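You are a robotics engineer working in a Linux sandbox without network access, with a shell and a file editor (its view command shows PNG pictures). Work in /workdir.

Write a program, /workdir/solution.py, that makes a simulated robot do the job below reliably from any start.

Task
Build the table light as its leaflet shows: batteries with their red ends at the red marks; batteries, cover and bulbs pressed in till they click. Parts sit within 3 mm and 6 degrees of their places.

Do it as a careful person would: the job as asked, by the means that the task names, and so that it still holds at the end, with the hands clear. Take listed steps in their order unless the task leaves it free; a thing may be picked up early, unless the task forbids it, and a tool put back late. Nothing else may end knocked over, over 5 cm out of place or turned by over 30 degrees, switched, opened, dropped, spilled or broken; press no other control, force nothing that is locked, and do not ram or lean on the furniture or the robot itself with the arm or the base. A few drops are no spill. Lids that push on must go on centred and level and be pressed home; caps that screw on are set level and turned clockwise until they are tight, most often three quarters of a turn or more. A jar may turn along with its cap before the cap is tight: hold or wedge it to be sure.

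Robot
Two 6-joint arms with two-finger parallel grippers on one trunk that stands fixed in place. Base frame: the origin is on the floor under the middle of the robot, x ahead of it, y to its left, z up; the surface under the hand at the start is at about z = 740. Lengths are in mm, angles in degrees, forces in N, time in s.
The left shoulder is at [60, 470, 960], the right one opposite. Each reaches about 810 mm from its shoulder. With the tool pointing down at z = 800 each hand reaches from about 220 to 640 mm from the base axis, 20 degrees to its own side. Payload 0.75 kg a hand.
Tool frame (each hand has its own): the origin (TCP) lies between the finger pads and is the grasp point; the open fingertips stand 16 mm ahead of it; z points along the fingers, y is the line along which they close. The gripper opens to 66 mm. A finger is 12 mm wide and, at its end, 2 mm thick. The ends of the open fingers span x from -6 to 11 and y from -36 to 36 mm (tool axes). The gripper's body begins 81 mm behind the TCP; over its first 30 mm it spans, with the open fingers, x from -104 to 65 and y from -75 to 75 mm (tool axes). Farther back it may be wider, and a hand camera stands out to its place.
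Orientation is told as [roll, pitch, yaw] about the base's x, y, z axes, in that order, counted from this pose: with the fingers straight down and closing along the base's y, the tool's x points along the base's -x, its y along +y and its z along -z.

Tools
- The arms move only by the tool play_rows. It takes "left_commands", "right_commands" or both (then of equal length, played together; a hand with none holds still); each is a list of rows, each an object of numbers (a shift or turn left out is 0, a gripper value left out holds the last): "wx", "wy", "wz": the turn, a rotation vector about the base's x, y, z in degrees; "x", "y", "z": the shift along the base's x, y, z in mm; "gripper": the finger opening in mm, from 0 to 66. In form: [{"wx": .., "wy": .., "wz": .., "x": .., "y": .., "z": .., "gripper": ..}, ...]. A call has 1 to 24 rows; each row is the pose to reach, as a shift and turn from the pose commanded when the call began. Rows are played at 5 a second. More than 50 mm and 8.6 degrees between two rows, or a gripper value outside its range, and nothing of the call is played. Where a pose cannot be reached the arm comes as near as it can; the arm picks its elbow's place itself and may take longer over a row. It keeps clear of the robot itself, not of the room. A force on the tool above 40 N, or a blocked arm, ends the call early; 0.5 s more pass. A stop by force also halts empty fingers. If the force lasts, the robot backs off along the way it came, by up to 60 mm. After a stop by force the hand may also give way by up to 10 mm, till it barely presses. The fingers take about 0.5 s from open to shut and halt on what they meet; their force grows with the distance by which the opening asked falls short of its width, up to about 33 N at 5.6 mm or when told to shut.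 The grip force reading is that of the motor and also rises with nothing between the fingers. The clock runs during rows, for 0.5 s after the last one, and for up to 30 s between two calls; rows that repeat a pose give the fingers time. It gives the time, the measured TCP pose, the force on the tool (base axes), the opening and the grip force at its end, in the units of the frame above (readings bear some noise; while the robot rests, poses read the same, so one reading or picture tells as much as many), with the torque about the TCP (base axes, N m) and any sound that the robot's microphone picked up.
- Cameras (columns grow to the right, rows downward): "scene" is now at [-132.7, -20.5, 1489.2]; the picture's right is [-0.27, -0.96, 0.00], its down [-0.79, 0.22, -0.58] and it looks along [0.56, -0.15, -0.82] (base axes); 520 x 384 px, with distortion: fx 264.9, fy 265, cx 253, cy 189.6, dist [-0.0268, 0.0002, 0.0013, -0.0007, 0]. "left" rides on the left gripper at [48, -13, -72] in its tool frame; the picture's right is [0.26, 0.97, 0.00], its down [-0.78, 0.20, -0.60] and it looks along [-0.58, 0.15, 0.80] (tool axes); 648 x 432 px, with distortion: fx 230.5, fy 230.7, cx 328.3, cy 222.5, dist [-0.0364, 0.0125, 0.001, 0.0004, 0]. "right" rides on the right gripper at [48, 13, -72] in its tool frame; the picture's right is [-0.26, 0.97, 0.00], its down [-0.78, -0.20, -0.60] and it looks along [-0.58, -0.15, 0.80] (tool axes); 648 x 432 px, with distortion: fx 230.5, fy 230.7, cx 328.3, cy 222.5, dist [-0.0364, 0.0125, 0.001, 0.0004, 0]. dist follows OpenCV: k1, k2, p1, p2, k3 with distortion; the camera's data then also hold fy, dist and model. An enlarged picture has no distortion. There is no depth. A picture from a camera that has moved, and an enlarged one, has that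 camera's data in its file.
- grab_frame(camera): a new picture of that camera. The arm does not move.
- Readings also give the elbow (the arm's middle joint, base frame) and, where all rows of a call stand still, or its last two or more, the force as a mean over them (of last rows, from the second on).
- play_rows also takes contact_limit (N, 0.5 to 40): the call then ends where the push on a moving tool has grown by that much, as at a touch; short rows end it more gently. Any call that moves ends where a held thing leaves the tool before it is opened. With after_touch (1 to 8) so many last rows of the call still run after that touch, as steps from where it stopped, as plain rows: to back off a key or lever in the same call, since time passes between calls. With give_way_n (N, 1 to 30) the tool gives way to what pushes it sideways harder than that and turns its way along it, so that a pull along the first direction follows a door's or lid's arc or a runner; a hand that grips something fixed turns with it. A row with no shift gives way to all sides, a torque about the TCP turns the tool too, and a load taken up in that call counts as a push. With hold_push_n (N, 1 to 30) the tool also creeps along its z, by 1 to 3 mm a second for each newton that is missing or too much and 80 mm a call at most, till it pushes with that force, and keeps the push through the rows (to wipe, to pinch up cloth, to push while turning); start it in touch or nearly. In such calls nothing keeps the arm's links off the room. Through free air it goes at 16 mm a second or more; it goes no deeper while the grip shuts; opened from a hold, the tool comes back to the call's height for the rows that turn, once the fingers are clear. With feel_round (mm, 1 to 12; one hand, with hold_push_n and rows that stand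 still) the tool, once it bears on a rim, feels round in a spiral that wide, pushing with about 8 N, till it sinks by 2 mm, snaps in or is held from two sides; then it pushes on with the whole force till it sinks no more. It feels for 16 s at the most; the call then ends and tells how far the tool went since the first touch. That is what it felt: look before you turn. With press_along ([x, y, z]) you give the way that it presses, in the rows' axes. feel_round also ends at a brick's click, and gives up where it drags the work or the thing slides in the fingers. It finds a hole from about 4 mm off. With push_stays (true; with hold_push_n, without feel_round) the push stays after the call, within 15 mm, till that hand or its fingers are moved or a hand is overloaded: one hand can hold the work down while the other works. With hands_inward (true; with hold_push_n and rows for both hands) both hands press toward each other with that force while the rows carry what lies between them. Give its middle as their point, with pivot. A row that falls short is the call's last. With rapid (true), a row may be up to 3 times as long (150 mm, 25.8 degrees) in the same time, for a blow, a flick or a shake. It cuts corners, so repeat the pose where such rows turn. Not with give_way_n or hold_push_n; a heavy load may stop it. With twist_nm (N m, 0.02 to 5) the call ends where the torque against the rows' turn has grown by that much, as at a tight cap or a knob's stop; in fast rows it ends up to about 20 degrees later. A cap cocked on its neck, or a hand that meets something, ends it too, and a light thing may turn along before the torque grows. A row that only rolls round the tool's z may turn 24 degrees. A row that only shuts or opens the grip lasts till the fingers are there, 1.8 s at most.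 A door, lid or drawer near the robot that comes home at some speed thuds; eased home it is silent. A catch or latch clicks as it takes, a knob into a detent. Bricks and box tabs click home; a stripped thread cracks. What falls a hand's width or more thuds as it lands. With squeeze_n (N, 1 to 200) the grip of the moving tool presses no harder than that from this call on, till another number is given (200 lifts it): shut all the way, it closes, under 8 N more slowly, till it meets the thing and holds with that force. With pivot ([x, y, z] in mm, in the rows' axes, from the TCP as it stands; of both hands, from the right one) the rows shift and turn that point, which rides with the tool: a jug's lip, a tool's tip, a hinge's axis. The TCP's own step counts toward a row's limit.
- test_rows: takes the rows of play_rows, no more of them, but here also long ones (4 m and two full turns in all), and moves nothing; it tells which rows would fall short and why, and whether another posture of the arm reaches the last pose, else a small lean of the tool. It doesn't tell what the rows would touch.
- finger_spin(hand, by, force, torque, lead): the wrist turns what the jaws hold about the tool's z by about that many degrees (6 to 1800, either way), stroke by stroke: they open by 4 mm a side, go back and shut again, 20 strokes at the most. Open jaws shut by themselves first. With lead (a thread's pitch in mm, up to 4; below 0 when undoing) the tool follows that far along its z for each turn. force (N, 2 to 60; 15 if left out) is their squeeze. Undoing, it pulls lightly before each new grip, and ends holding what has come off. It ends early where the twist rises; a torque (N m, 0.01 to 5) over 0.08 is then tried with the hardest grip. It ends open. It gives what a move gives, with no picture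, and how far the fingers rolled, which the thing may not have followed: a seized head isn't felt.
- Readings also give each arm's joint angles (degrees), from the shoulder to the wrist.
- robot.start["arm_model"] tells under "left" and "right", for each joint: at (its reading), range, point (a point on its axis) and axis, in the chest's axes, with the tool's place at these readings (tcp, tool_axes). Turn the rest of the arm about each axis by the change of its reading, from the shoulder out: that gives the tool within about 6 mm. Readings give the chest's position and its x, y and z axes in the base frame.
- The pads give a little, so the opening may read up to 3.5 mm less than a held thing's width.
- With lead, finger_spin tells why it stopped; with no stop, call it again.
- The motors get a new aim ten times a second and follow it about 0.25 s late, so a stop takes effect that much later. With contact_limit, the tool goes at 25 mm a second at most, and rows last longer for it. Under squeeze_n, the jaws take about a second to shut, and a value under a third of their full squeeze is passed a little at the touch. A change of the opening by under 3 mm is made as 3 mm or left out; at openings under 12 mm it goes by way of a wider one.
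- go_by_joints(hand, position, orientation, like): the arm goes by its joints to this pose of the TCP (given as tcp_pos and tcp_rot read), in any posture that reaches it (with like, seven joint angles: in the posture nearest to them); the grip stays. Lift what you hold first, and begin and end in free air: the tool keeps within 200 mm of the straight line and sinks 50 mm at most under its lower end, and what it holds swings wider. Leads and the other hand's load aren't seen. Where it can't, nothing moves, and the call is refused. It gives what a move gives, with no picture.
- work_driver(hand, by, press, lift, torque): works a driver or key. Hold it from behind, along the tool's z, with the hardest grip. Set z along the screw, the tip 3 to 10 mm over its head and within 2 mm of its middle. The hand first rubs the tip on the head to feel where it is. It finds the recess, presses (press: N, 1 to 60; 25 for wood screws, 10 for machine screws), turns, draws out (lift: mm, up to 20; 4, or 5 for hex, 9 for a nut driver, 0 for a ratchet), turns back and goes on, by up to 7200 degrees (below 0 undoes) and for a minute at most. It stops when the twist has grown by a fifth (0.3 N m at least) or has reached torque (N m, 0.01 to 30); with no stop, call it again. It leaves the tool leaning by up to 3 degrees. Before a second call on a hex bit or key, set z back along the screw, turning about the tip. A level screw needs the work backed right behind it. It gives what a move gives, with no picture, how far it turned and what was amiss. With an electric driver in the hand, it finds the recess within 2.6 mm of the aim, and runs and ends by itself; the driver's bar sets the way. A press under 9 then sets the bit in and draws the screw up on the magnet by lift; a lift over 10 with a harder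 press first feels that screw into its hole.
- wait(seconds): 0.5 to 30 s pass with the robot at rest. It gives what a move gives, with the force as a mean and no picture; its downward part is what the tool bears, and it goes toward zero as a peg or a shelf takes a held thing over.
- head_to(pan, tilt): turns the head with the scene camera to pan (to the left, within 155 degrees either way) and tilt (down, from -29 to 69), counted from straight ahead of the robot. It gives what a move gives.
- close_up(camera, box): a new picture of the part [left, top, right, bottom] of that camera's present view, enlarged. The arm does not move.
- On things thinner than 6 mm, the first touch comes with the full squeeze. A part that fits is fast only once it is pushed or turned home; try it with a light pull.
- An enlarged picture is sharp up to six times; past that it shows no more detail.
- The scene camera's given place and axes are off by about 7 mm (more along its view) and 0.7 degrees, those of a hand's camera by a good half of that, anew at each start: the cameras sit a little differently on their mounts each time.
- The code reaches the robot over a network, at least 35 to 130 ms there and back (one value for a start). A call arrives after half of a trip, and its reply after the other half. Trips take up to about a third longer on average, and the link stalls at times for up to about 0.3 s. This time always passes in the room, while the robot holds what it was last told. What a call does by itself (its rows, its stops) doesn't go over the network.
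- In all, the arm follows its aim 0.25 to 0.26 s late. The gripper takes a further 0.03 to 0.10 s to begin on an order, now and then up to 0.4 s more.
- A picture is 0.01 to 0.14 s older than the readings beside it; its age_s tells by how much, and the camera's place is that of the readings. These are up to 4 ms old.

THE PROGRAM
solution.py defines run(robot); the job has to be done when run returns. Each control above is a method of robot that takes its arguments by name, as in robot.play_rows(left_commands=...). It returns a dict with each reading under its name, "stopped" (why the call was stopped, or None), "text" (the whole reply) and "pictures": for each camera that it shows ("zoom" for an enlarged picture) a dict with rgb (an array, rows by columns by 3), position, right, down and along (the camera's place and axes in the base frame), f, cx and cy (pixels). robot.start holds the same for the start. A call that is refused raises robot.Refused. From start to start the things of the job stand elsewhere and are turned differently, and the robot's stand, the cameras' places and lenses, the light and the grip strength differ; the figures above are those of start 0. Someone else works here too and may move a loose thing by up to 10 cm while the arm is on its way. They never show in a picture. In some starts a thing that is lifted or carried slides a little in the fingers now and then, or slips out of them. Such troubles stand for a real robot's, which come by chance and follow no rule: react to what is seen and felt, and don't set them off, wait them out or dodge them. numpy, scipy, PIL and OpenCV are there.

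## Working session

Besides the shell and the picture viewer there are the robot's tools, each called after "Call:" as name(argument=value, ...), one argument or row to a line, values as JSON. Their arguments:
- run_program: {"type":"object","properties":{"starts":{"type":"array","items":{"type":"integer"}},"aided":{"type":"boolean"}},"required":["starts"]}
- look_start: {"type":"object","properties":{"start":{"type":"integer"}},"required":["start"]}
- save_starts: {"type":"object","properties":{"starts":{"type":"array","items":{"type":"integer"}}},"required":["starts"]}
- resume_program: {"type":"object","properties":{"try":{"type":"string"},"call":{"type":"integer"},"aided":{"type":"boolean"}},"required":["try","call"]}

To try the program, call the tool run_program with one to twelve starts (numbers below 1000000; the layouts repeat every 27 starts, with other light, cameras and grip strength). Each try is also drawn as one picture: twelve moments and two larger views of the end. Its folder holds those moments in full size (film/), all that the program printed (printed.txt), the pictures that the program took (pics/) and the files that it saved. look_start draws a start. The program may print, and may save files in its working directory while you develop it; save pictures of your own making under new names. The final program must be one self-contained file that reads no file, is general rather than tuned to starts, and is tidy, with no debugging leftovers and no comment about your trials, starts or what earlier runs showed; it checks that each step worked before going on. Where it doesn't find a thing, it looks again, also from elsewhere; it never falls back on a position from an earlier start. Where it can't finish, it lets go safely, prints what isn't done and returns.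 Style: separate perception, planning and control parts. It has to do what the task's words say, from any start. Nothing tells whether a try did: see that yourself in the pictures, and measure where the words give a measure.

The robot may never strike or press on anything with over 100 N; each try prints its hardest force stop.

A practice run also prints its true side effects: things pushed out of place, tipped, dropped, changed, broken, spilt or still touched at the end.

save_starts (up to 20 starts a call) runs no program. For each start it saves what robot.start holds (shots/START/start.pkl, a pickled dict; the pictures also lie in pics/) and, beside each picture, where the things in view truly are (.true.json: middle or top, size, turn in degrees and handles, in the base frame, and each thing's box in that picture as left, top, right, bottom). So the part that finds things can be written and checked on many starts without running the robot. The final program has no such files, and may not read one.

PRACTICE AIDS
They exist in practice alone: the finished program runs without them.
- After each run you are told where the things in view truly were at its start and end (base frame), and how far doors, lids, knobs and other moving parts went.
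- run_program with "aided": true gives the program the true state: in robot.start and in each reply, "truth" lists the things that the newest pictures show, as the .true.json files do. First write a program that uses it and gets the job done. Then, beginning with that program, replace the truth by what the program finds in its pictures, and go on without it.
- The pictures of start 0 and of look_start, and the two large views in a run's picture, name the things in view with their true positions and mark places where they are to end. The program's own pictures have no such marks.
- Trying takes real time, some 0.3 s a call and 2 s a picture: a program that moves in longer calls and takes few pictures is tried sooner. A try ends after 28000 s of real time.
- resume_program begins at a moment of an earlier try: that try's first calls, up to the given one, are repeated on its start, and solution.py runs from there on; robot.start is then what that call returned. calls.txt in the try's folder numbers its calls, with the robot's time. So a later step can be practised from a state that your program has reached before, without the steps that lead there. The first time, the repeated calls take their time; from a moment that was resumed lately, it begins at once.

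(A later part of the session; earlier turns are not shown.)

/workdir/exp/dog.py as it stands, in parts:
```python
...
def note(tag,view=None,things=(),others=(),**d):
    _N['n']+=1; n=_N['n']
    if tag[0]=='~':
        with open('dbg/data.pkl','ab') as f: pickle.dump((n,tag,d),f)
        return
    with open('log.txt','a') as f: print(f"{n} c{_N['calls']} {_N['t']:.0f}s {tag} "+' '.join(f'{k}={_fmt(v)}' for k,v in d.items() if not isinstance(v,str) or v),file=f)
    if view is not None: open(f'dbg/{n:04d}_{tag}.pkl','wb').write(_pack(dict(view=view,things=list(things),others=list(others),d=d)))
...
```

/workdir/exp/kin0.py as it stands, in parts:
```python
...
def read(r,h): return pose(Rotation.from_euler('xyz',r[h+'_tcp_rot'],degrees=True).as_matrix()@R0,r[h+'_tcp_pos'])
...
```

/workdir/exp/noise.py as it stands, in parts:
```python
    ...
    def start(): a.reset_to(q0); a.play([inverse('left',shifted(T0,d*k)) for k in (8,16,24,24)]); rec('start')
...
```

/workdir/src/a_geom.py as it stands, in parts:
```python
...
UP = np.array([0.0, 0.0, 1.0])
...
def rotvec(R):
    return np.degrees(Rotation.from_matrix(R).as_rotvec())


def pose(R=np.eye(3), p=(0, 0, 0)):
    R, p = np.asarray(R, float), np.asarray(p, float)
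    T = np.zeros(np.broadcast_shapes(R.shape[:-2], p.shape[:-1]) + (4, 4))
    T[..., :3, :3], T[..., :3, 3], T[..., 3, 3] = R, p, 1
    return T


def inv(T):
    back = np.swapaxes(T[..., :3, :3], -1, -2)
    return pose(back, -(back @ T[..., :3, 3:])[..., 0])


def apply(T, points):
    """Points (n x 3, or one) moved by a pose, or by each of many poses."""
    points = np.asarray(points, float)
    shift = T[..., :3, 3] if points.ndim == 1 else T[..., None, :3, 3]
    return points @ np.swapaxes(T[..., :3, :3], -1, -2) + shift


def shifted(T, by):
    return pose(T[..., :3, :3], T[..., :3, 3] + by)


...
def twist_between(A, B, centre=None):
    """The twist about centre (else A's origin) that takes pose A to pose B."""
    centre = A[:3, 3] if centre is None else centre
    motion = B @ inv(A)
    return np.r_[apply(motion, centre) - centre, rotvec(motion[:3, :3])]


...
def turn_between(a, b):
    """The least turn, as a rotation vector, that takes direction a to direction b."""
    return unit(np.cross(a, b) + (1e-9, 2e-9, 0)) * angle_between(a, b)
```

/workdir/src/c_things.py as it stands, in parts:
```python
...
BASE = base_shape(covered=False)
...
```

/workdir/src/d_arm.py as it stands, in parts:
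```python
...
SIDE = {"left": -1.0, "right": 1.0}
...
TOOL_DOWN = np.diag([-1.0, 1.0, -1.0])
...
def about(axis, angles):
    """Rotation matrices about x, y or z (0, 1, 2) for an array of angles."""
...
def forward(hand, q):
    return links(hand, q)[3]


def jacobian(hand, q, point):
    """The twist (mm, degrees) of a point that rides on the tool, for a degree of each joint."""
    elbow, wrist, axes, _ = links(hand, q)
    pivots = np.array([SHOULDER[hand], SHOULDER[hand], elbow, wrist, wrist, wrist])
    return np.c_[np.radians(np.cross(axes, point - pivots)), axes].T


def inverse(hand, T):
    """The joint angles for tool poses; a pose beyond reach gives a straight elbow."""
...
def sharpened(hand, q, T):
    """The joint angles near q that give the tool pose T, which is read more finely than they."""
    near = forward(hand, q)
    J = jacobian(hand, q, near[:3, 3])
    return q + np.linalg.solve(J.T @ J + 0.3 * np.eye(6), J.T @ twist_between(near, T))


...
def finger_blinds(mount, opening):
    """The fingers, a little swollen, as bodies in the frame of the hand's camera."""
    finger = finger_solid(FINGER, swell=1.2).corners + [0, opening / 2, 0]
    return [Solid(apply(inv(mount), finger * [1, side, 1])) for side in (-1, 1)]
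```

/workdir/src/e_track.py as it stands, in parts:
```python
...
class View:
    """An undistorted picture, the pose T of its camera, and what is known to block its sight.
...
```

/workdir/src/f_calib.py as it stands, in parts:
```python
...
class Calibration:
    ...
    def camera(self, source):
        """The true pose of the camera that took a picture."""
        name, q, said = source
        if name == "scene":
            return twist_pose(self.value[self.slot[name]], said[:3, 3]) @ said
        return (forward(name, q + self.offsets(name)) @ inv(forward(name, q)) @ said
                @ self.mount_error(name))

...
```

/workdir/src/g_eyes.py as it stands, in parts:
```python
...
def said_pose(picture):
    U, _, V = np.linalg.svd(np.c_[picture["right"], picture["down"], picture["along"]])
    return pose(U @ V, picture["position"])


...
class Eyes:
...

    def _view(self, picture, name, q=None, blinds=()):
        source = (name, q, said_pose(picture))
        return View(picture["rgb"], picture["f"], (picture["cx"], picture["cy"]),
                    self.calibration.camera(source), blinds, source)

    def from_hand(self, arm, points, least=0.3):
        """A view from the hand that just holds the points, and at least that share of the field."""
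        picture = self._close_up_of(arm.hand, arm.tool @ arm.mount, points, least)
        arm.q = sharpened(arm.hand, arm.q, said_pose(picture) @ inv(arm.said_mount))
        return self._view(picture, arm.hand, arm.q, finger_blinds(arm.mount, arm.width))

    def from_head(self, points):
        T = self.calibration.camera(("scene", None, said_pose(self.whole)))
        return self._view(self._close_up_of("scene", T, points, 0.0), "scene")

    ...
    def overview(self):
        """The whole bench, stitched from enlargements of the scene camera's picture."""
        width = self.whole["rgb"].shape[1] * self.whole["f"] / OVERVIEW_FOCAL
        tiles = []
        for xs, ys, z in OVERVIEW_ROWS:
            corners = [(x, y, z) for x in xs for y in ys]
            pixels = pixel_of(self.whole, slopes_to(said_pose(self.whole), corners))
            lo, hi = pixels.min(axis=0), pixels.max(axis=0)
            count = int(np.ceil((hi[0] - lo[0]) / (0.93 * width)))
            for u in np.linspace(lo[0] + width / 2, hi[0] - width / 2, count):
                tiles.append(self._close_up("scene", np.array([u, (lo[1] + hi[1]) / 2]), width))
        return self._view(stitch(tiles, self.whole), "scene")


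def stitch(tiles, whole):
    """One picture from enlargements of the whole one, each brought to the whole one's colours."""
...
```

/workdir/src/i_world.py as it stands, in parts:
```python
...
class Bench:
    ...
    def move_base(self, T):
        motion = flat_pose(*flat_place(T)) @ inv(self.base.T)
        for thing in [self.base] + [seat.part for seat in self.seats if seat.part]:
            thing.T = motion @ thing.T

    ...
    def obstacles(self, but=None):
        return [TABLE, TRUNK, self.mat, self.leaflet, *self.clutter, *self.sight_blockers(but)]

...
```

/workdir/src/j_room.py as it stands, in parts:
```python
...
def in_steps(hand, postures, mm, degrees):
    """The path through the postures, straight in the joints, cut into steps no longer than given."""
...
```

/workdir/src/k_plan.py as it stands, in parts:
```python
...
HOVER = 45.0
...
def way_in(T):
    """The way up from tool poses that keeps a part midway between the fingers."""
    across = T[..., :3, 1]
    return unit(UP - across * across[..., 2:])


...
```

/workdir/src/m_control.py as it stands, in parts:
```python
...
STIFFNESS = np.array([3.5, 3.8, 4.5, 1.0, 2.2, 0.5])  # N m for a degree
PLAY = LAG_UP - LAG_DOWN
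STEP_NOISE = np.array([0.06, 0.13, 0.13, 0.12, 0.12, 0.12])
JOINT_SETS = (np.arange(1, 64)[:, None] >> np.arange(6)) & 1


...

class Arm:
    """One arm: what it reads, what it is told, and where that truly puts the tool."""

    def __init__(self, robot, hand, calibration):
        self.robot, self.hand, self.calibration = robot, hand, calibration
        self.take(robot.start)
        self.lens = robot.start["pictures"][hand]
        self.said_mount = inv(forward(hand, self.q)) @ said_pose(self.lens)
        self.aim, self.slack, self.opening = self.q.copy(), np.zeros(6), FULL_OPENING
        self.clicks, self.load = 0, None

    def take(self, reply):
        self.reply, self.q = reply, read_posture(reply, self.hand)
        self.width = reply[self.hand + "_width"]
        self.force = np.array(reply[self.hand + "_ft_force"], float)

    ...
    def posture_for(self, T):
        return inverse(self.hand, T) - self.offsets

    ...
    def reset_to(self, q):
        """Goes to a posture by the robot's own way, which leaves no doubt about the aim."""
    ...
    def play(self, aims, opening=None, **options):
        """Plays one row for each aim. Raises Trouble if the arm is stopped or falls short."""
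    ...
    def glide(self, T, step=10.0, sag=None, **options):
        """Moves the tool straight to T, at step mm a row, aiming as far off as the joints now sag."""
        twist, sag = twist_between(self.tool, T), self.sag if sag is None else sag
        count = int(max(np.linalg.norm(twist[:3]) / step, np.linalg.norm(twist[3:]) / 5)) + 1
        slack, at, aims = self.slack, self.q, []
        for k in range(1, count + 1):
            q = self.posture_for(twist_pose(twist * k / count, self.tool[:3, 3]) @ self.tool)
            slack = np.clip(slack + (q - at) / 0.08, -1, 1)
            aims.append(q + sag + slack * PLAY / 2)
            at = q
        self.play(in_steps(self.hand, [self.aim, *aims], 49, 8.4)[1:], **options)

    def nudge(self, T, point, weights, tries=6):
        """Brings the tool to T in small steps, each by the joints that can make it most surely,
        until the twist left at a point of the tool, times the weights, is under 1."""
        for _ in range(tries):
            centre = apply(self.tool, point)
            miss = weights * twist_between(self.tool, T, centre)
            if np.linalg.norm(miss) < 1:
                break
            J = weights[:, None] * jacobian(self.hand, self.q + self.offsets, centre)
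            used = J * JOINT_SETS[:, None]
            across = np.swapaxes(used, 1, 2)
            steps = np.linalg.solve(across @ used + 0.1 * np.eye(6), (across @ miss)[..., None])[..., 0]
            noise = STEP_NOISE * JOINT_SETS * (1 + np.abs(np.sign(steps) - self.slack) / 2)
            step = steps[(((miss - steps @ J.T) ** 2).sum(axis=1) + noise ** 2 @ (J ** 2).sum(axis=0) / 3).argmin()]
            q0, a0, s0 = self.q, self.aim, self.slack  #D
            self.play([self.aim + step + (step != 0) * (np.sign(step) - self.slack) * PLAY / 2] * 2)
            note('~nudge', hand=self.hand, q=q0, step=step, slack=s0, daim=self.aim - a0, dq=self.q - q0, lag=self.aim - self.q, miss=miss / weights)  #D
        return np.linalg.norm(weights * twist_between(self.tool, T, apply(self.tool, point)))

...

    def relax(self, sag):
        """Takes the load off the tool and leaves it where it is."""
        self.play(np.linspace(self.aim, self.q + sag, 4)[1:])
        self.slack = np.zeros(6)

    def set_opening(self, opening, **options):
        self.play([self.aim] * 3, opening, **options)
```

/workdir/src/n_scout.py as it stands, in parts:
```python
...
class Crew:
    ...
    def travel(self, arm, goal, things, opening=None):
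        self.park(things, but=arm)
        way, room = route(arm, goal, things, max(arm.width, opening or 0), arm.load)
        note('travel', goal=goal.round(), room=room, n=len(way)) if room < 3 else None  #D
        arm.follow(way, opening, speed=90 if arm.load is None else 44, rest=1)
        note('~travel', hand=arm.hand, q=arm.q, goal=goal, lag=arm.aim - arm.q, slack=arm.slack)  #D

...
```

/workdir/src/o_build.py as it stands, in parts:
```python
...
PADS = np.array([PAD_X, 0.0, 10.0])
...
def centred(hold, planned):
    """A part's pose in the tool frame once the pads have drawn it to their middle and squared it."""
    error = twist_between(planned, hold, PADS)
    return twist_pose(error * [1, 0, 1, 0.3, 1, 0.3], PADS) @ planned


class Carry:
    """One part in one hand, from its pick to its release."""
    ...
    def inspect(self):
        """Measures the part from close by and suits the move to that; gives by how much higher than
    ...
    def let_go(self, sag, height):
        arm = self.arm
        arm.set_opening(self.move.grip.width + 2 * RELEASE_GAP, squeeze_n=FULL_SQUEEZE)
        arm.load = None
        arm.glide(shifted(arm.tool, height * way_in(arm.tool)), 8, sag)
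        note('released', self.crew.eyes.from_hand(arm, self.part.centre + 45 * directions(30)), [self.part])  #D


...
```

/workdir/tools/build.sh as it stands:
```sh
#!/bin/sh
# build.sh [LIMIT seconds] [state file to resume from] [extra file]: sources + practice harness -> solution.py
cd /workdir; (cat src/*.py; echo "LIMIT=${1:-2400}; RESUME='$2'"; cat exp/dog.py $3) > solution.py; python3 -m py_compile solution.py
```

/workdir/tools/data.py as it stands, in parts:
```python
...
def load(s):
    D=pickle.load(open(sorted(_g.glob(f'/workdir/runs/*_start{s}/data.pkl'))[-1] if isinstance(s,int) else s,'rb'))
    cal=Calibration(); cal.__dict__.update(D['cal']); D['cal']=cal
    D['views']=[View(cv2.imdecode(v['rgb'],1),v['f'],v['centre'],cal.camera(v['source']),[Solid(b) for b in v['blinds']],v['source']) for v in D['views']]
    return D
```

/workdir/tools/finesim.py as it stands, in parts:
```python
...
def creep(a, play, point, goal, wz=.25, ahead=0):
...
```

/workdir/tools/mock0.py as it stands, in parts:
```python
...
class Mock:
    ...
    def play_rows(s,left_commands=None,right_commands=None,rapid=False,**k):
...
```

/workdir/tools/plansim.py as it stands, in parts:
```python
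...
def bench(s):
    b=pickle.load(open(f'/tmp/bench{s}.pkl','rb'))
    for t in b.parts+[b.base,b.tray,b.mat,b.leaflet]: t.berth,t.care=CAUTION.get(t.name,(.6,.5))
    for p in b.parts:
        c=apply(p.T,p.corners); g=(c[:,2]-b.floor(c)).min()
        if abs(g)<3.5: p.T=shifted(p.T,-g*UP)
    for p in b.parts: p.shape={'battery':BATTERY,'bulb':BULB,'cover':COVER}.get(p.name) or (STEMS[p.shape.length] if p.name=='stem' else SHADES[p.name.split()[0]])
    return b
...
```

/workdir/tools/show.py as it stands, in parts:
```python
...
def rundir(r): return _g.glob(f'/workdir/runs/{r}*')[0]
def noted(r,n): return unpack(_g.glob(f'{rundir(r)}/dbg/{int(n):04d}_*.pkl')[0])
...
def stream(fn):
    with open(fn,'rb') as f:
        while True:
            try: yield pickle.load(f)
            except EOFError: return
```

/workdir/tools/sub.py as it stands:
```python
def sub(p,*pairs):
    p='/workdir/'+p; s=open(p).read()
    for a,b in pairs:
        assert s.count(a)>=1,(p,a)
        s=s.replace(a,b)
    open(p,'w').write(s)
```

```bash
cd /workdir; cat tools/finesim.py exp/peg.py /tmp/t9.py tools/show.py
```

```text
exec(open('/workdir/tools/lib.py').read())
RANDOM=np.random.default_rng(0); rg=np.random.default_rng(5)
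class Sim:
    def __init__(s,q):
        s.hand='left'; s.offsets=np.zeros(6); s.q=q.copy(); s.w=np.array([.55,1.55,1.1,.35,.35,.7])*np.exp(.22*rg.normal(size=6)); s.top=np.array([0,-1.1,-.6,0,0,0])+s.w/2+.15*rg.normal(size=6)
        s.slack=rg.choice([-1.,1.],6); s.aim=q+s.top-(1-s.slack)/2*s.w; s.rn=np.zeros(3); s.calls=0; s.sag=s.aim-q-s.slack*PLAY/2
    @property
    def tool(s): return forward('left',s.q)
    def play(s,aims):
        s.calls+=1; s.path=[s.q]; prev=None
        for a in aims:
            A,B=forward('left',s.aim),forward('left',a); tw=twist_between(A,B)
            if np.linalg.norm(tw[3:])>.2: s.rn=.13*rg.normal(size=3)
            if np.linalg.norm(tw[:3])>.3 or not hasattr(s,'pn'): s.pn=.3*rg.normal(size=3)
            real=inverse('left',twist_pose(np.r_[s.pn,s.rn],B[:3,3])@B); old=getattr(s,'real',s.aim)
            for k in np.linspace(0,1,7)[1:]:
                r=old+k*(real-old); s.q=np.clip(s.q,r-s.top,r-s.top+s.w); s.path.append(s.q)
            s.slack=np.clip(s.slack+2*(a-s.aim)/PLAY,-1,1); s.aim=np.array(a); s.real=real
        s.q=s.q+.03*(s.real-s.q-s.top+s.w/2)/(s.w/2)*np.array([.5,.7,1,.5,.7,.7])+.015*rg.normal(size=6)
    def glide(s,T,step=10):
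        twist=twist_between(s.tool,T); count=int(max(np.linalg.norm(twist[:3])/step,np.linalg.norm(twist[3:])/5))+1; slack,at,aims=s.slack,s.q,[]; sag=s.aim-s.q-s.slack*PLAY/2
        for k in range(1,count+1):
            q=inverse('left',twist_pose(twist*k/count,s.tool[:3,3])@s.tool); slack=np.clip(slack+(q-at)/.08,-1,1); aims.append(q+sag+slack*PLAY/2); at=q
        s.play(aims)
def scenes(n):
    r=np.random.default_rng(1)
    for k in range(n):
        for _ in range(1000):
            T=pose(about(2,r.uniform(0,360))@about(1,-r.uniform(0,55))@TOOL_DOWN,(r.uniform(270,520),r.uniform(-80,200),r.uniform(790,880)))
            q=inverse('left',T)
            if strain(q)<.6: break
        yield T,apply(inv(T),T[:3,3]+8*T[:3,2]-r.uniform(10,70)*UP)
def test(f,n=150,**kw):
    E=[];C=[]
    for T,point in scenes(n):
        a=Sim(inverse('left',shifted(T,32*UP+2*rg.normal(size=3)))); goal=apply(T,point); z=goal[2]+.6*rg.normal(); play=a.play; cross=[]
        def watch(aims):
            play(aims); p=apply(forward('left',np.array(a.path)),point); i=np.flatnonzero(p[:,2]<z)
            if len(i) and not cross: i=max(i[0],1); k=(p[i-1,2]-z)/(p[i-1,2]-p[i,2]+1e-9); cross.append(np.linalg.norm((p[i-1]+k*(p[i]-p[i-1])-goal)[:2]))
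        a.play=watch; f(a,T,point,goal,**kw); E.append(cross[0] if cross else 9); C.append(a.calls)
    E=np.array(E); print(f.__name__,kw,'med %.2f p80 %.2f p95 %.2f  <.5 %.2f <1 %.2f calls %.1f'%(np.median(E),*np.percentile(E,[80,95]),(E<.5).mean(),(E<1).mean(),np.mean(C)),flush=True)
class Play:
    def __init__(self, lag, slack, count=400):
        self.width = PLAY * np.exp(0.25 * RANDOM.normal(size=(count, 6)))
        self.top = lag + self.width * np.clip((1 - slack) / 2 + 0.2 * RANDOM.normal(size=(count, 6)), 0, 1) + 0.06*RANDOM.normal(size=(count,6))
    def follows(self, lag, count=None):
        top=self.top[:count]
        return lag - np.clip(lag, top - self.width[:count], top)
    def learn(self, lag, moved, noise):
        self.top += 0.02 * RANDOM.standard_t(3, size=self.top.shape); self.width*=np.exp(.02*RANDOM.normal(size=self.top.shape))
        tries=lag+noise*RANDOM.normal(size=(8,*self.top.shape))
        weights = ((1 + ((self.follows(tries) - moved) / 0.07) ** 2) ** -3).sum(0)
        for j, weight in enumerate(weights.T):
            kept = RANDOM.choice(len(weight), len(weight), p=weight / weight.sum())
            self.top[:, j], self.width[:, j] = self.top[kept, j], self.width[kept, j]
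def creep(a, play, point, goal, wz=.25, ahead=0):
    centre = apply(a.tool, point); origin=forward(a.hand,a.aim); weights=np.array([1,1,wz])
    J = jacobian(a.hand, a.q + a.offsets, centre)[:3]
    K = np.linalg.inv(jacobian(a.hand, a.aim, origin[:3,3]))[:, :3]
    miss = shift = goal - centre; noise=.3*RANDOM.normal(size=(24,3))@K.T
    for scatter in (5,2,.6,.2):
        shifts = shift + scatter * RANDOM.normal(size=(150,3)); shifts[0]=shift
        lag=(a.aim - a.q + shifts @ K.T)[:,None]
        moves = play.follows(lag+noise, 24)
        cost = (((miss - moves @ J.T) * weights)**2).sum(-1).mean(-1) + 0.0005*(shifts**2).sum(-1)
        if ahead:
            more=play.follows(lag-moves-3*K[:,2],24)@J.T
            cost+=ahead*((more+3*UP)**2*[1,1,.05]).sum(-1).mean(-1)
        shift = shifts[cost.argmin()]
    n=int(np.linalg.norm(shift)/8)+1; q0=a.q
    a.play([inverse(a.hand,shifted(origin,shift*k/n)) for k in [*range(1,n+1),n]])
    play.learn(a.aim-q0,a.q-q0,.3*np.linalg.norm(K,axis=1))
    return apply(a.tool,point)-goal
def fixed(a,T,point,goal,hs=(11,7,4.5,3,2,-4),**kw):
    a.glide(shifted(T,18*UP)); p=Play(a.aim-a.q,a.slack)
    for h in hs: creep(a,p,point,goal+h*UP,**kw)
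def accept(a,T,point,goal,tol=.4,top=3.5,low=2.,last=-3,**kw):
    a.glide(shifted(T,14*UP)); p=Play(a.aim-a.q,a.slack)
    for k in range(10):
        off=apply(a.tool,point)-goal
        if k>1 and off[2]<top and np.linalg.norm(off[:2])<tol+.04*k: break
        creep(a,p,point,goal+max(low,off[2]*.55)*UP,**kw)
    for k in range(3):
        if creep(a,p,point,goal+last*UP,**kw)[2]<1.5: break
if __name__=='__main__':
    for line in sys.argv[1:]: exec(line)
exec(open('/workdir/tools/finesim.py').read().split('class Play:')[1].split('def fixed')[0].join(['class Play:','']))
RANDOM=np.random.default_rng(0)
def insert(self,spot):
    a=self.arm; part=self.part; target=self.look(spot); rg=np.random.default_rng(2)
    self.line_up(target,spot.clear+14,tries=1)
    for k,r in enumerate([0,1,1.5,.5,2,0,1,1.5,.5,2,1,2.5]):
        target=self.look(spot); a.glide(shifted(target,(spot.entry+10)*UP)@inv(self.hold)); sag=a.sag
        point=self.hold[:3,3]; th=rg.uniform(0,6.28); hole=target[:3,3]+spot.entry*UP; goal=hole+r*np.array([np.cos(th),np.sin(th),0]); p=Play(a.aim-a.q,a.slack)
        for i in range(8):
            off=apply(a.tool,point)-goal
            if i>1 and off[2]<3.5 and np.linalg.norm(off[:2])<.4+.04*i: break
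            creep(a,p,point,goal+max(2,off[2]*.55)*UP)
        tip=lambda: apply(a.tool,point)-hole
        target=self.look(spot); hole=target[:3,3]+spot.entry*UP; point=self.hold[:3,3]
        note('over',r=r,i=i,tip=tip(),tilt=turn_between(UP,part.T[:3,2]),f=a.force)
        if k>=10:
            rep=self.crew.eyes.robot.play_rows(left_commands=[{}]*4,hold_push_n=10,feel_round=4,press_along=[0,0,-1]); a.take(rep)
            note('feel',tip=tip(),f=a.force,t=[(x,y) for x,y in rep.items() if not x.startswith(('left_','right','chest','head','text','pict','truth'))])
            target=self.look(spot); note('after',tip=part.T[:3,3]-target[:3,3]-spot.entry*UP,tilt=turn_between(UP,part.T[:3,2]))
            a.take(self.crew.eyes.robot.play_rows(left_commands=[{'z':10*j} for j in range(1,7)])); a.reset_to(a.q); continue
        goal=hole+np.r_[tip()[:2],0]
        creep(a,p,point,goal-3*UP); note('down',tip=tip(),f=a.force); touch=a.aim
        for N in (3,6):
            if tip()[2]<-3.5: break
            a.press(touch,point,N); note('press',N=N,tip=tip(),f=a.force)
        if k==5 or k==0:
            a.glide(shifted(a.tool,(-18-tip()[2])*UP),4,sag); note('deep',tip=tip(),f=a.force); touch=a.aim
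            for N in (3,8): a.press(touch,point,N); note('press',N=N,tip=tip(),f=a.force)
        a.relax(sag)
        target=self.look(spot); note('after',tip=part.T[:3,3]-target[:3,3]-spot.entry*UP,tilt=turn_between(UP,part.T[:3,2]))
        a.glide(shifted(a.tool,(20-tip()[2])*UP),6,sag)
    raise SystemExit
Carry.insert=insert
exec(open('/workdir/tools/show.py').read().replace("__name__=='__main__'","False"))
np.set_printoptions(precision=2,suppress=True,linewidth=250,formatter={'float':lambda x:f'{x:5.2f}' if abs(x)>1e-9 else '    .'})
b=unpack('runs/019_start8/dbg/state_222.pkl')
for a in b.crew.arms: print(a.hand,a.said_mount[:3,3],rotvec(a.said_mount[:3,:3]))
for run in ('019','022'):
  C={n:r for n,k,arg,r in stream(rundir(run)+'/dbg/calls.pkl')}; out={'left':[],'right':[]}
  for line in open(rundir(run)+'/log.txt'):
    w=line.split()
    if w[3]!='held': continue
    v=noted(run,w[0])['view']; hand,q,S=v.source; c=int(w[1][1:]); r=C[max(k for k in C if k<c)]; a=b.crew.arms[hand=='right']
    R = Rotation.from_euler("xyz", r[hand + "_tcp_rot"], degrees=True).as_matrix() @ TOOL_DOWN; T=pose(R,r[hand+'_tcp_pos'])
    M=inv(T)@S@inv(a.said_mount); out[hand].append(np.r_[M[:3,3],rotvec(M[:3,:3])])
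  for h in out:
    if out[h]: o=np.array(out[h]); print(run,h,len(o),'mean',o.mean(0),'sd',o.std(0))
print(o[:12])
"""show.py RUN n1 n2 ...: overlays of noted views -> v/a.png"""
exec(open('/workdir/tools/lib.py').read())
def unpack(fn):
    class U(pickle.Unpickler):
        def persistent_load(s,k): return None if k.startswith('_N') else eval(k,globals())
    return U(open(fn,'rb')).load()
def rundir(r): return _g.glob(f'/workdir/runs/{r}*')[0]
def noted(r,n): return unpack(_g.glob(f'{rundir(r)}/dbg/{int(n):04d}_*.pkl')[0])
if __name__=='__main__':
    ims=[]; r=sys.argv[1]; W=int(os.environ.get('W',500))
    for n in sys.argv[2:]:
        if '_' in n: r=n; continue
        D=noted(r,n); v=D['view']; v.rgb=np.clip((v.rgb/255.)**.75*265,0,255).astype(np.uint8)
        im=draw(v,[] if os.environ.get('RAW') else [visible_edges(v,t.shape,t.T,[o for o in D['others'] if o.name!=t.name or t.name=='stem' and np.linalg.norm(o.centre-t.centre)>15]) for t in D['things']],W/v.size[0]); cv2.putText(im,n,(3,14),0,.5,(0,0,255),1); ims.append(im)
    sheet(ims,min(len(ims),max(1,1500//W)))
def stream(fn):
    with open(fn,'rb') as f:
        while True:
            try: yield pickle.load(f)
            except EOFError: return
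```

```bash
cd /workdir; cat > /tmp/t10.py <<'E'
exec(open('/workdir/tools/show.py').read().replace("__name__=='__main__'","False"))
np.set_printoptions(precision=2,suppress=True,linewidth=250,formatter={'float':lambda x:f'{x:6.2f}'})
def Tread(r,hand): return pose(Rotation.from_euler("xyz", r[hand + "_tcp_rot"], degrees=True).as_matrix() @ TOOL_DOWN,r[hand+'_tcp_pos'])
for s in range(0,12):
    r=pickle.load(open(f'shots/{s}/start.pkl','rb')); out=[]
    for h in SIDE:
        M=inv(Tread(r,h))@said_pose(r['pictures'][h]); out+= [M[:3,3],rotvec(M[:3,:3])]
    print(s,*out)
print({k:v for k,v in r['pictures']['left'].items() if k!='rgb'})
for run in ('019',):
  C={n:r for n,k,arg,r in stream(rundir(run)+'/dbg/calls.pkl')}
  for line in open(rundir(run)+'/log.txt'):
    w=line.split()
    if w[3] not in('held','tour','loose','released','fingers'): continue
    v=noted(run,w[0])['view']; hand,q,S=v.source; c=int(w[1][1:]); r=C[max(k for k in C if k<c)]
    T=Tread(r,hand); M=inv(T)@S
    print(w[0],w[3][:4],hand[0],M[:3,3],rotvec(M[:3,:3]),'x',T[:3,0],'z',T[:3,2])
E
python3 /tmp/t10.py
```

```text
0 [ 47.93 -13.07 -71.90] [-31.07 -24.02  72.42] [ 47.83  12.68 -71.47] [-25.54 -33.43 100.75]
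1 [ 48.86 -12.42 -71.85] [-31.28 -23.97  72.56] [ 48.34  13.26 -71.88] [-25.79 -33.32 100.96]
2 [ 47.79 -12.86 -72.14] [-31.07 -23.88  72.51] [ 47.90  12.77 -71.78] [-25.61 -33.35 100.82]
3 [ 48.19 -12.86 -72.04] [-31.20 -23.92  72.34] [ 47.63  13.09 -71.98] [-25.68 -33.28 100.75]
4 [ 48.36 -12.21 -72.06] [-31.23 -23.98  72.37] [ 48.68  13.07 -71.53] [-25.74 -33.33 100.73]
5 [ 48.16 -13.29 -72.10] [-31.15 -24.08  72.43] [ 47.84  12.01 -71.72] [-25.72 -33.44 100.81]
6 [ 48.68 -12.61 -71.69] [-31.13 -23.94  72.42] [ 48.77  13.55 -71.60] [-25.63 -33.40 100.81]
7 [ 48.75 -12.72 -71.56] [-31.03 -23.98  72.43] [ 48.98  12.87 -71.63] [-25.52 -33.37 100.79]
8 [ 47.76 -12.81 -71.97] [-31.20 -23.99  72.50] [ 47.85  12.93 -71.76] [-25.79 -33.31 100.85]
9 [ 47.81 -12.34 -71.88] [-31.10 -24.00  72.54] [ 47.63  13.24 -71.64] [-25.66 -33.35 100.87]
10 [ 47.80 -12.69 -71.86] [-31.19 -23.96  72.45] [ 47.56  13.18 -71.69] [-25.72 -33.43 100.85]
11 [ 48.68 -13.04 -71.96] [-31.23 -24.00  72.36] [ 48.91  12.30 -71.73] [-25.68 -33.33 100.79]
{'position': array([266.50, 148.00, 1136.50]), 'right': array([ -0.25,   0.97,   0.02]), 'down': array([  0.78,   0.19,   0.59]), 'along': array([  0.57,   0.16,  -0.81]), 'f': 230.5, 'cx': 328.3, 'cy': 222.5, 'fy': 230.7, 'dist': array([ -0.04,   0.01,   0.00,   0.00,   0.00]), 'model': 'radial', 'age_s': 0.054}
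3 loos l [ 48.51 -13.31 -72.03] [-31.13 -24.09  72.40] x [  0.17  -0.98   0.01] z [ -0.04  -0.02  -1.00]
13 held l [ 48.29 -13.29 -71.90] [-31.12 -24.04  72.52] x [  0.18  -0.98   0.01] z [ -0.04  -0.02  -1.00]
15 held l [ 47.56 -12.95 -72.03] [-31.24 -23.96  72.47] x [ -0.96  -0.28   0.03] z [ -0.04   0.05  -1.00]
20 held l [ 47.93 -13.20 -72.09] [-31.16 -24.00  72.53] x [ -0.96  -0.28   0.03] z [ -0.05   0.04  -1.00]
33 held l [ 48.03 -12.78 -71.93] [-31.26 -23.96  72.46] x [ -0.96  -0.28   0.05] z [ -0.06   0.04  -1.00]
36 rele l [ 47.84 -12.94 -72.49] [-31.28 -23.94  72.46] x [ -0.96  -0.28   0.04] z [ -0.06   0.04  -1.00]
39 loos l [ 48.02 -13.22 -70.26] [-31.41 -24.02  72.48] x [  0.31  -0.95   0.02] z [ -0.03  -0.04  -1.00]
49 held l [ 48.59 -13.46 -71.80] [-31.18 -24.06  72.42] x [  0.29  -0.96   0.01] z [ -0.04  -0.03  -1.00]
51 held l [ 48.73 -12.62 -71.89] [-31.12 -24.00  72.51] x [  0.96   0.29  -0.02] z [ -0.02  -0.00  -1.00]
56 held l [ 48.51 -12.76 -72.05] [-31.07 -24.01  72.48] x [  0.96   0.30  -0.01] z [ -0.01   0.00  -1.00]
66 held l [ 48.97 -12.73 -71.99] [-31.13 -24.02  72.43] x [  0.95   0.30   0.00] z [  0.00   0.00  -1.00]
72 held l [ 48.72 -12.64 -72.10] [-31.03 -24.09  72.51] x [  0.96   0.30  -0.01] z [ -0.02   0.01  -1.00]
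82 held l [ 48.95 -12.64 -71.70] [-31.07 -24.04  72.49] x [  0.96   0.29  -0.01] z [ -0.02   0.00  -1.00]
85 rele l [ 48.76 -12.42 -71.84] [-31.12 -24.03  72.53] x [  0.96   0.28  -0.01] z [ -0.01  -0.00  -1.00]
88 loos r [ 48.64  12.00 -71.64] [-25.66 -33.47 100.81] x [  0.69  -0.71   0.13] z [  0.12  -0.06  -0.99]
99 held r [ 48.50  12.11 -71.71] [-25.63 -33.46 100.85] x [  0.69  -0.72   0.13] z [  0.11  -0.07  -0.99]
101 held r [ 48.94  13.12 -71.54] [-25.63 -33.42 100.83] x [  0.94   0.30   0.16] z [  0.14   0.10  -0.99]
106 held r [ 49.05  13.15 -71.49] [-25.57 -33.43 100.80] x [  0.94   0.30   0.17] z [  0.15   0.11  -0.98]
116 held r [ 49.06  12.86 -71.75] [-25.57 -33.38 100.86] x [  0.94   0.29   0.19] z [  0.16   0.13  -0.98]
122 held r [ 48.74  13.02 -71.62] [-25.56 -33.47 100.82] x [  0.94   0.29   0.19] z [  0.16   0.11  -0.98]
138 held r [ 48.97  13.18 -71.89] [-25.62 -33.41 100.85] x [  0.94   0.29   0.19] z [  0.17   0.11  -0.98]
143 held r [ 48.99  12.73 -71.61] [-25.57 -33.38 100.81] x [  0.94   0.29   0.19] z [  0.17   0.10  -0.98]
153 held r [ 48.54  12.69 -71.37] [-25.50 -33.50 100.79] x [  0.94   0.29   0.21] z [  0.18   0.12  -0.98]
159 held r [ 48.51  13.13 -71.39] [-25.61 -33.42 100.88] x [  0.94   0.29   0.19] z [  0.16   0.12  -0.98]
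173 held r [ 49.02  13.13 -71.48] [-25.60 -33.43 100.83] x [  0.94   0.29   0.19] z [  0.16   0.11  -0.98]
176 rele r [ 48.88  12.95 -71.80] [-25.61 -33.39 100.90] x [  0.94   0.29   0.17] z [  0.15   0.10  -0.98]
179 loos l [ 48.24 -13.47 -71.73] [-31.21 -24.00  72.44] x [ -0.36  -0.85  -0.39] z [  0.12   0.38  -0.92]
191 held l [ 48.07 -13.04 -71.93] [-31.14 -24.05  72.52] x [ -0.30  -0.86  -0.42] z [  0.10   0.41  -0.91]
193 held l [ 48.67 -12.18 -71.95] [-31.05 -24.01  72.51] x [  0.28   0.85  -0.45] z [ -0.22  -0.40  -0.89]
198 held l [ 48.66 -12.14 -71.80] [-31.08 -23.94  72.44] x [  0.20   0.86  -0.46] z [ -0.23  -0.41  -0.88]
208 held l [ 48.76 -12.21 -72.08] [-31.10 -23.95  72.50] x [  0.25   0.84  -0.48] z [ -0.24  -0.42  -0.87]
214 held l [ 48.89 -12.23 -72.11] [-31.11 -23.95  72.50] x [  0.30   0.84  -0.45] z [ -0.23  -0.40  -0.89]
224 held l [ 48.51 -12.16 -72.18] [-31.07 -23.97  72.44] x [  0.28   0.85  -0.45] z [ -0.22  -0.40  -0.89]
230 held l [ 48.48 -12.32 -72.19] [-31.06 -23.87  72.50] x [  0.26   0.84  -0.48] z [ -0.24  -0.42  -0.87]
240 held l [ 48.38 -12.61 -72.28] [-31.09 -23.88  72.47] x [  0.28   0.81  -0.52] z [ -0.26  -0.45  -0.85]
246 held l [ 48.38 -12.48 -72.07] [-31.09 -23.89  72.46] x [  0.32   0.81  -0.50] z [ -0.27  -0.43  -0.86]
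256 held l [ 48.90 -12.26 -71.94] [-31.03 -24.00  72.48] x [  0.34   0.78  -0.53] z [ -0.27  -0.46  -0.85]
262 held l [ 48.58 -12.41 -72.00] [-31.12 -23.92  72.48] x [  0.32   0.77  -0.55] z [ -0.29  -0.48  -0.83]
272 held l [ 48.68 -12.37 -72.41] [-31.02 -23.97  72.50] x [  0.37   0.72  -0.58] z [ -0.31  -0.50  -0.81]
278 held l [ 48.78 -12.37 -72.41] [-31.07 -23.91  72.45] x [  0.34   0.73  -0.59] z [ -0.33  -0.50  -0.80]
288 held l [ 48.76 -12.39 -72.39] [-31.04 -24.01  72.47] x [  0.39   0.71  -0.59] z [ -0.32  -0.50  -0.81]
```

```bash
cd /workdir
cat > /tmp/e1.py <<'E'
exec(open('tools/sub.py').read())
sub('src/g_eyes.py',
('''    def _view(self, picture, name, q=None, blinds=()):
        source = (name, q, said_pose(picture))
        return View(picture["rgb"], picture["f"], (picture["cx"], picture["cy"]),
                    self.calibration.camera(source), blinds, source)
''','''    def _view(self, picture, source=None, blinds=()):
        source = source or ("scene", None, said_pose(picture))
        return View(picture["rgb"], picture["f"], (picture["cx"], picture["cy"]),
                    self.calibration.camera(source), blinds, source)
'''),
('''        arm.q = sharpened(arm.hand, arm.q, said_pose(picture) @ inv(arm.said_mount))
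        return self._view(picture, arm.hand, arm.q, finger_blinds(arm.mount, arm.width))
''','''        source = (arm.hand, arm.q, forward(arm.hand, arm.q) @ arm.said_mount)
        note('~drift', hand=arm.hand, d=twist_between(source[2], said_pose(picture)))  #D
        return self._view(picture, source, finger_blinds(arm.mount, arm.width))
'''),
('''T, points, 0.0), "scene")''','''T, points, 0.0))'''),
('''self._view(stitch(tiles, self.whole), "scene")''','''self._view(stitch(tiles, self.whole))'''))
sub('src/n_scout.py',('else 44, rest=1)','else 44, rest=3)'))
s=open('src/m_control.py').read()
a=s.index('    def nudge('); b=s.index('    def relax(')
s=s[:a]+'''    def creep(self, point, goal):
        """Shifts the aim once, so that a point of the tool is likely to come nearest to the goal.
        A shift without a turn is what the arm makes most surely."""
        origin, centre = forward(self.hand, self.aim), apply(self.tool, point)
        moves = jacobian(self.hand, self.q + self.offsets, centre)[:3]
        turns = np.linalg.inv(jacobian(self.hand, self.aim, origin[:3, 3]))[:, :3]
        jitter = AIM_JITTER * RANDOM.normal(size=(24, 3)) @ turns.T
        miss = shift = goal - centre
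        for scatter in (5, 2, 0.6, 0.2):
            shifts = np.vstack([shift, shift + scatter * RANDOM.normal(size=(150, 3))])
            lag = (self.aim - self.q + shifts @ turns.T)[:, None]
            made = self.backlash.follows(lag + jitter, len(jitter))
            onward = self.backlash.follows(lag - made - 3 * turns[:, 2], len(jitter))
            cost = (miss - made @ moves.T) ** 2 @ (1, 1, 0.12) + (onward @ moves.T + 3 * UP) ** 2 @ (0.3, 0.3, 0.02)
            shift = shifts[(cost.mean(axis=1) + 0.0005 * (shifts ** 2).sum(axis=1)).argmin()]
        count, before = int(np.linalg.norm(shift) / 8) + 1, self.q
        self.play([inverse(self.hand, shifted(origin, shift * k / count)) for k in [*range(1, count + 1), count]])
        self.backlash.learn(self.aim - before, self.q - before, AIM_JITTER * np.linalg.norm(turns, axis=1))
        note('~creep', hand=self.hand, miss=miss, shift=shift, left=goal - apply(self.tool, point), dq=self.q - before, lag=self.aim - self.q)  #D

    def close_in(self, point, goal, tolerance, up=UP):
        """Lowers a point of the tool to the goal in ever smaller steps, till it is within the
        tolerance of it sideways. Gives how far it stays above."""
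        for k in range(9):
            off = apply(self.tool, point) - goal
            over, aside = off @ up, np.linalg.norm(np.cross(off, up))
            if over < 1.3 and aside < tolerance * (1 + k / 8) or k > 4 and over > 4:
                break
            self.creep(point, goal + max(0.45 * over - 1, over - 12, 0) * up)
        note('close', k=k, off=apply(self.tool, point) - goal)  #D
        return (apply(self.tool, point) - goal) @ up

    def press(self, aim, point, newtons, stir=0.0):
        """Presses straight down at a point of the tool, from the aim at which it just touches.
        The aim then goes round in a spiral, up to stir mm wide."""
        J = jacobian(self.hand, self.q + self.offsets, apply(self.tool, point))
        aims = list(np.linspace(self.aim, aim - newtons * np.degrees(J[2]) / 1000 / STIFFNESS, 4)[1:])
        widths = stir * np.array([0.4, 0.5, 0.6, 0.7, 0.8, 0.9, 1, 1, 1, 1, 1, 1, 0.5, 0] if stir else [0])
        shifts = widths[:, None] * about(2, 60 * np.arange(len(widths)))[:, 0]
        self.play(aims + list(inverse(self.hand, shifted(forward(self.hand, aims[-1]), shifts))))

'''+s[b:]
s=s.replace('''STEP_NOISE = np.array([0.06, 0.13, 0.13, 0.12, 0.12, 0.12])
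JOINT_SETS = (np.arange(1, 64)[:, None] >> np.arange(6)) & 1
''','''AIM_JITTER = 0.3  # mm by which the motors' aim is off anew with each shift
RANDOM = np.random.default_rng(0)
''').replace('''class Arm:
''','''class Backlash:
    """Many guesses at how far each joint's aim may lead or trail it before the joint moves."""

    def __init__(self, lag, slack, count=400):
        scatter = RANDOM.normal(size=(3, count, 6))
        self.width = PLAY * np.exp(0.25 * scatter[0])
        self.lead = lag + self.width * np.clip((1 - slack) / 2 + 0.2 * scatter[1], 0, 1) + 0.06 * scatter[2]

    def follows(self, lag, count=None):
        """How far the joints move, by each of so many guesses, when their aim is lag ahead."""
        return lag - np.clip(lag, self.lead[:count] - self.width[:count], self.lead[:count])

    def learn(self, lag, moved, jitter):
        """Keeps the guesses that explain how the joints moved."""
        self.lead += 0.02 * RANDOM.standard_t(3, size=self.lead.shape)
        self.width *= np.exp(0.02 * RANDOM.normal(size=self.lead.shape))
        errors = self.follows(lag + jitter * RANDOM.normal(size=(8, *self.lead.shape))) - moved
        for j, weight in enumerate(((1 + (errors / 0.07) ** 2) ** -3).sum(axis=0).T):
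            kept = RANDOM.choice(len(weight), len(weight), p=weight / weight.sum())
            self.lead[:, j], self.width[:, j] = self.lead[kept, j], self.width[kept, j]


class Arm:
''').replace('''        self.clicks, self.load = 0, None
''','''        self.clicks, self.load, self.backlash = 0, None, None
''').replace('''        self.play(in_steps(self.hand, [self.aim, *aims], 49, 8.4)[1:], **options)
''','''        self.play([*in_steps(self.hand, [self.aim, *aims], 49, 8.4)[1:], aims[-1]], **options)
        self.backlash = Backlash(self.aim - self.q, self.slack)
''')
open('src/m_control.py','w').write(s)
E
python3 /tmp/e1.py
cat > exp/peg.py <<'E'
def insert(self,spot):
    a=self.arm; part=self.part; rg=np.random.default_rng(2); bench=self.bench
    def look():
        t=self.look(spot); bench.move_base(shifted(bench.base.T,(t[:3,3]-spot.T[:3,3])*[1,1,0])); return t
    for k,(r,how) in enumerate([(0,'p'),(0,'p'),(1.5,'s'),(2,'s'),(0,'p'),(2.5,'s'),(1.5,'s'),(2,'s'),(3,'s'),(0,'p'),(2,'f'),(3,'f')]):
        target=look(); a.glide(shifted(target,(spot.entry+26)*UP)@inv(self.hold))
        a.glide(shifted(target,(spot.entry+13)*UP)@inv(self.hold)); sag=a.sag; target=look()
        point=self.hold[:3,3]; th=rg.uniform(0,6.28); hole=target[:3,3]+spot.entry*UP; goal=hole+r*np.array([np.cos(th),np.sin(th),0])
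        a.close_in(point,goal+2*UP,.45)
        tip=lambda: apply(a.tool,point)-hole
        note('over',r=r,how=how,tip=tip(),tilt=turn_between(UP,(a.tool@self.hold)[:3,2]),f=a.force)
        if how=='f':
            rep=self.crew.eyes.robot.play_rows(left_commands=[{}]*4,hold_push_n=10,feel_round=4,press_along=[0,0,-1]); a.take(rep)
            note('feel',tip=tip(),f=a.force,t=[(x,y) for x,y in rep.items() if not x.startswith(('left_','right','chest','head','text','pict','truth'))])
            target=look(); note('after',tip=part.T[:3,3]-target[:3,3]-spot.entry*UP,tilt=turn_between(UP,part.T[:3,2]),moved=target[:3,3]+spot.entry*UP-hole)
            a.take(self.crew.eyes.robot.play_rows(left_commands=[{'z':10*j} for j in range(1,6)])); a.reset_to(a.q); continue
        a.creep(point,goal-2*UP); note('down',tip=tip(),f=a.force); touch=a.aim
        for N,stir in ((3,0),(4,3),(5,4.5)):
            if tip()[2]<-3.5: break
            a.press(touch,point,N,stir); note('press',N=N,stir=stir,tip=tip(),f=a.force)
        a.relax(sag)
        target=look(); note('after',tip=part.T[:3,3]-target[:3,3]-spot.entry*UP,tilt=turn_between(UP,part.T[:3,2]),moved=target[:3,3]+spot.entry*UP-hole)
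        a.glide(shifted(a.tool,(20-tip()[2])*UP),6,sag)
    raise SystemExit
Carry.insert=insert
def pick(self):
        over = self.inspect()
        arm, part, grip = self.arm, self.part, self.move.grip
        tool, up = shifted(self.move.tool, over * UP), way_in(self.move.tool)
        self.crew.travel(arm, arm.posture_for(shifted(tool, HOVER * up)), self.bench.obstacles(), self.move.opening)
        arm.glide(shifted(tool,18*up),12); left=arm.close_in(PADS,apply(tool,PADS),.9,up)
        sag, miss = arm.sag, twist_between(tool, arm.tool)
        self.hold = centred(inv(arm.tool) @ shifted(part.T, over * UP), inv(grip.T))
        arm.set_opening(0, squeeze_n=grip.squeeze)
        note('grip', left=left, miss=miss, width=arm.width, f=arm.force, ff=arm.reply[arm.hand + '_finger_force'])  #D
        arm.load = apply(self.hold, part.corners)
        arm.glide(shifted(arm.tool, HOVER * up), 9, sag)
        self.look()
Carry.pick=pick
E
tools/build.sh 900 /workdir/runs/019_start8/dbg/state_222.pkl exp/peg.py && echo ok
```

```text
ok
```

Call:
resume_program(
  try="019_start8",
  call=222,
  aided=true,
)

```text
start 8: the program ran to its end; ended at 517 s after 183 calls; force stops 0; side effects: light stem4 is still touched; light stem4 does not stay where it was left; picture: runs/023_start8/film.png
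truly, at the start (base frame, mm): table light base middle [356.0, 19.0, 761.0], turned -162.0 degrees; short stem middle [247.0, 172.0, 770.0], turned -43.0 degrees; red shade middle [224.0, -147.0, 764.0], turned -179.0 degrees; medium stem middle [432.0, 217.0, 765.0], turned -106.0 degrees; yellow shade middle [530.0, -211.0, 768.0], turned 111.0 degrees; tall stem middle [245.0, 407.0, 798.0], turned -180.0 degrees; green shade middle [404.0, -300.0, 768.0], turned 44.0 degrees; medium stem middle [221.0, 244.0, 780.0], turned 131.0 degrees; purple shade middle [474.0, -284.0, 768.0], turned -79.0 degrees; short stem middle [506.0, 298.0, 778.0], turned 163.0 degrees; blue shade middle [482.0, -117.0, 768.0], turned 89.0 degrees; push-in bulb middle [397.0, 431.0, 755.0], turned -102.0 degrees; push-in bulb middle [307.0, 171.0, 747.0], turned 174.0 degrees; push-in bulb middle [399.0, 318.0, 755.0], turned -131.0 degrees; push-in bulb middle [533.0, 345.0, 755.0], turned -5.0 degrees; battery middle [599.0, 331.0, 747.0], turned 108.0 degrees
truly, at the end (base frame, mm): table light base middle [349.0, 39.0, 761.0], turned -171.0 degrees; short stem middle [247.0, 172.0, 770.0], turned -43.0 degrees; red shade middle [224.0, -147.0, 764.0], turned -179.0 degrees; medium stem middle [432.0, 217.0, 766.0], turned -106.0 degrees; yellow shade middle [530.0, -211.0, 768.0], turned 111.0 degrees; tall stem middle [245.0, 407.0, 798.0], turned -180.0 degrees; green shade middle [404.0, -300.0, 768.0], turned 44.0 degrees; medium stem middle [221.0, 244.0, 780.0], turned 131.0 degrees; purple shade middle [474.0, -284.0, 768.0], turned -79.0 degrees; short stem middle [248.0, -1.0, 821.0], turned -26.0 degrees; blue shade middle [482.0, -117.0, 768.0], turned 89.0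 degrees; push-in bulb middle [500.0, 422.0, 755.0], turned -76.0 degrees; push-in bulb middle [397.0, 431.0, 755.0], turned -101.0 degrees; push-in bulb middle [307.0, 171.0, 747.0], turned 174.0 degrees; push-in bulb middle [399.0, 318.0, 755.0], turned -131.0 degrees; battery cover middle [344.0, 66.0, 781.0], turned -170.0 degrees
```

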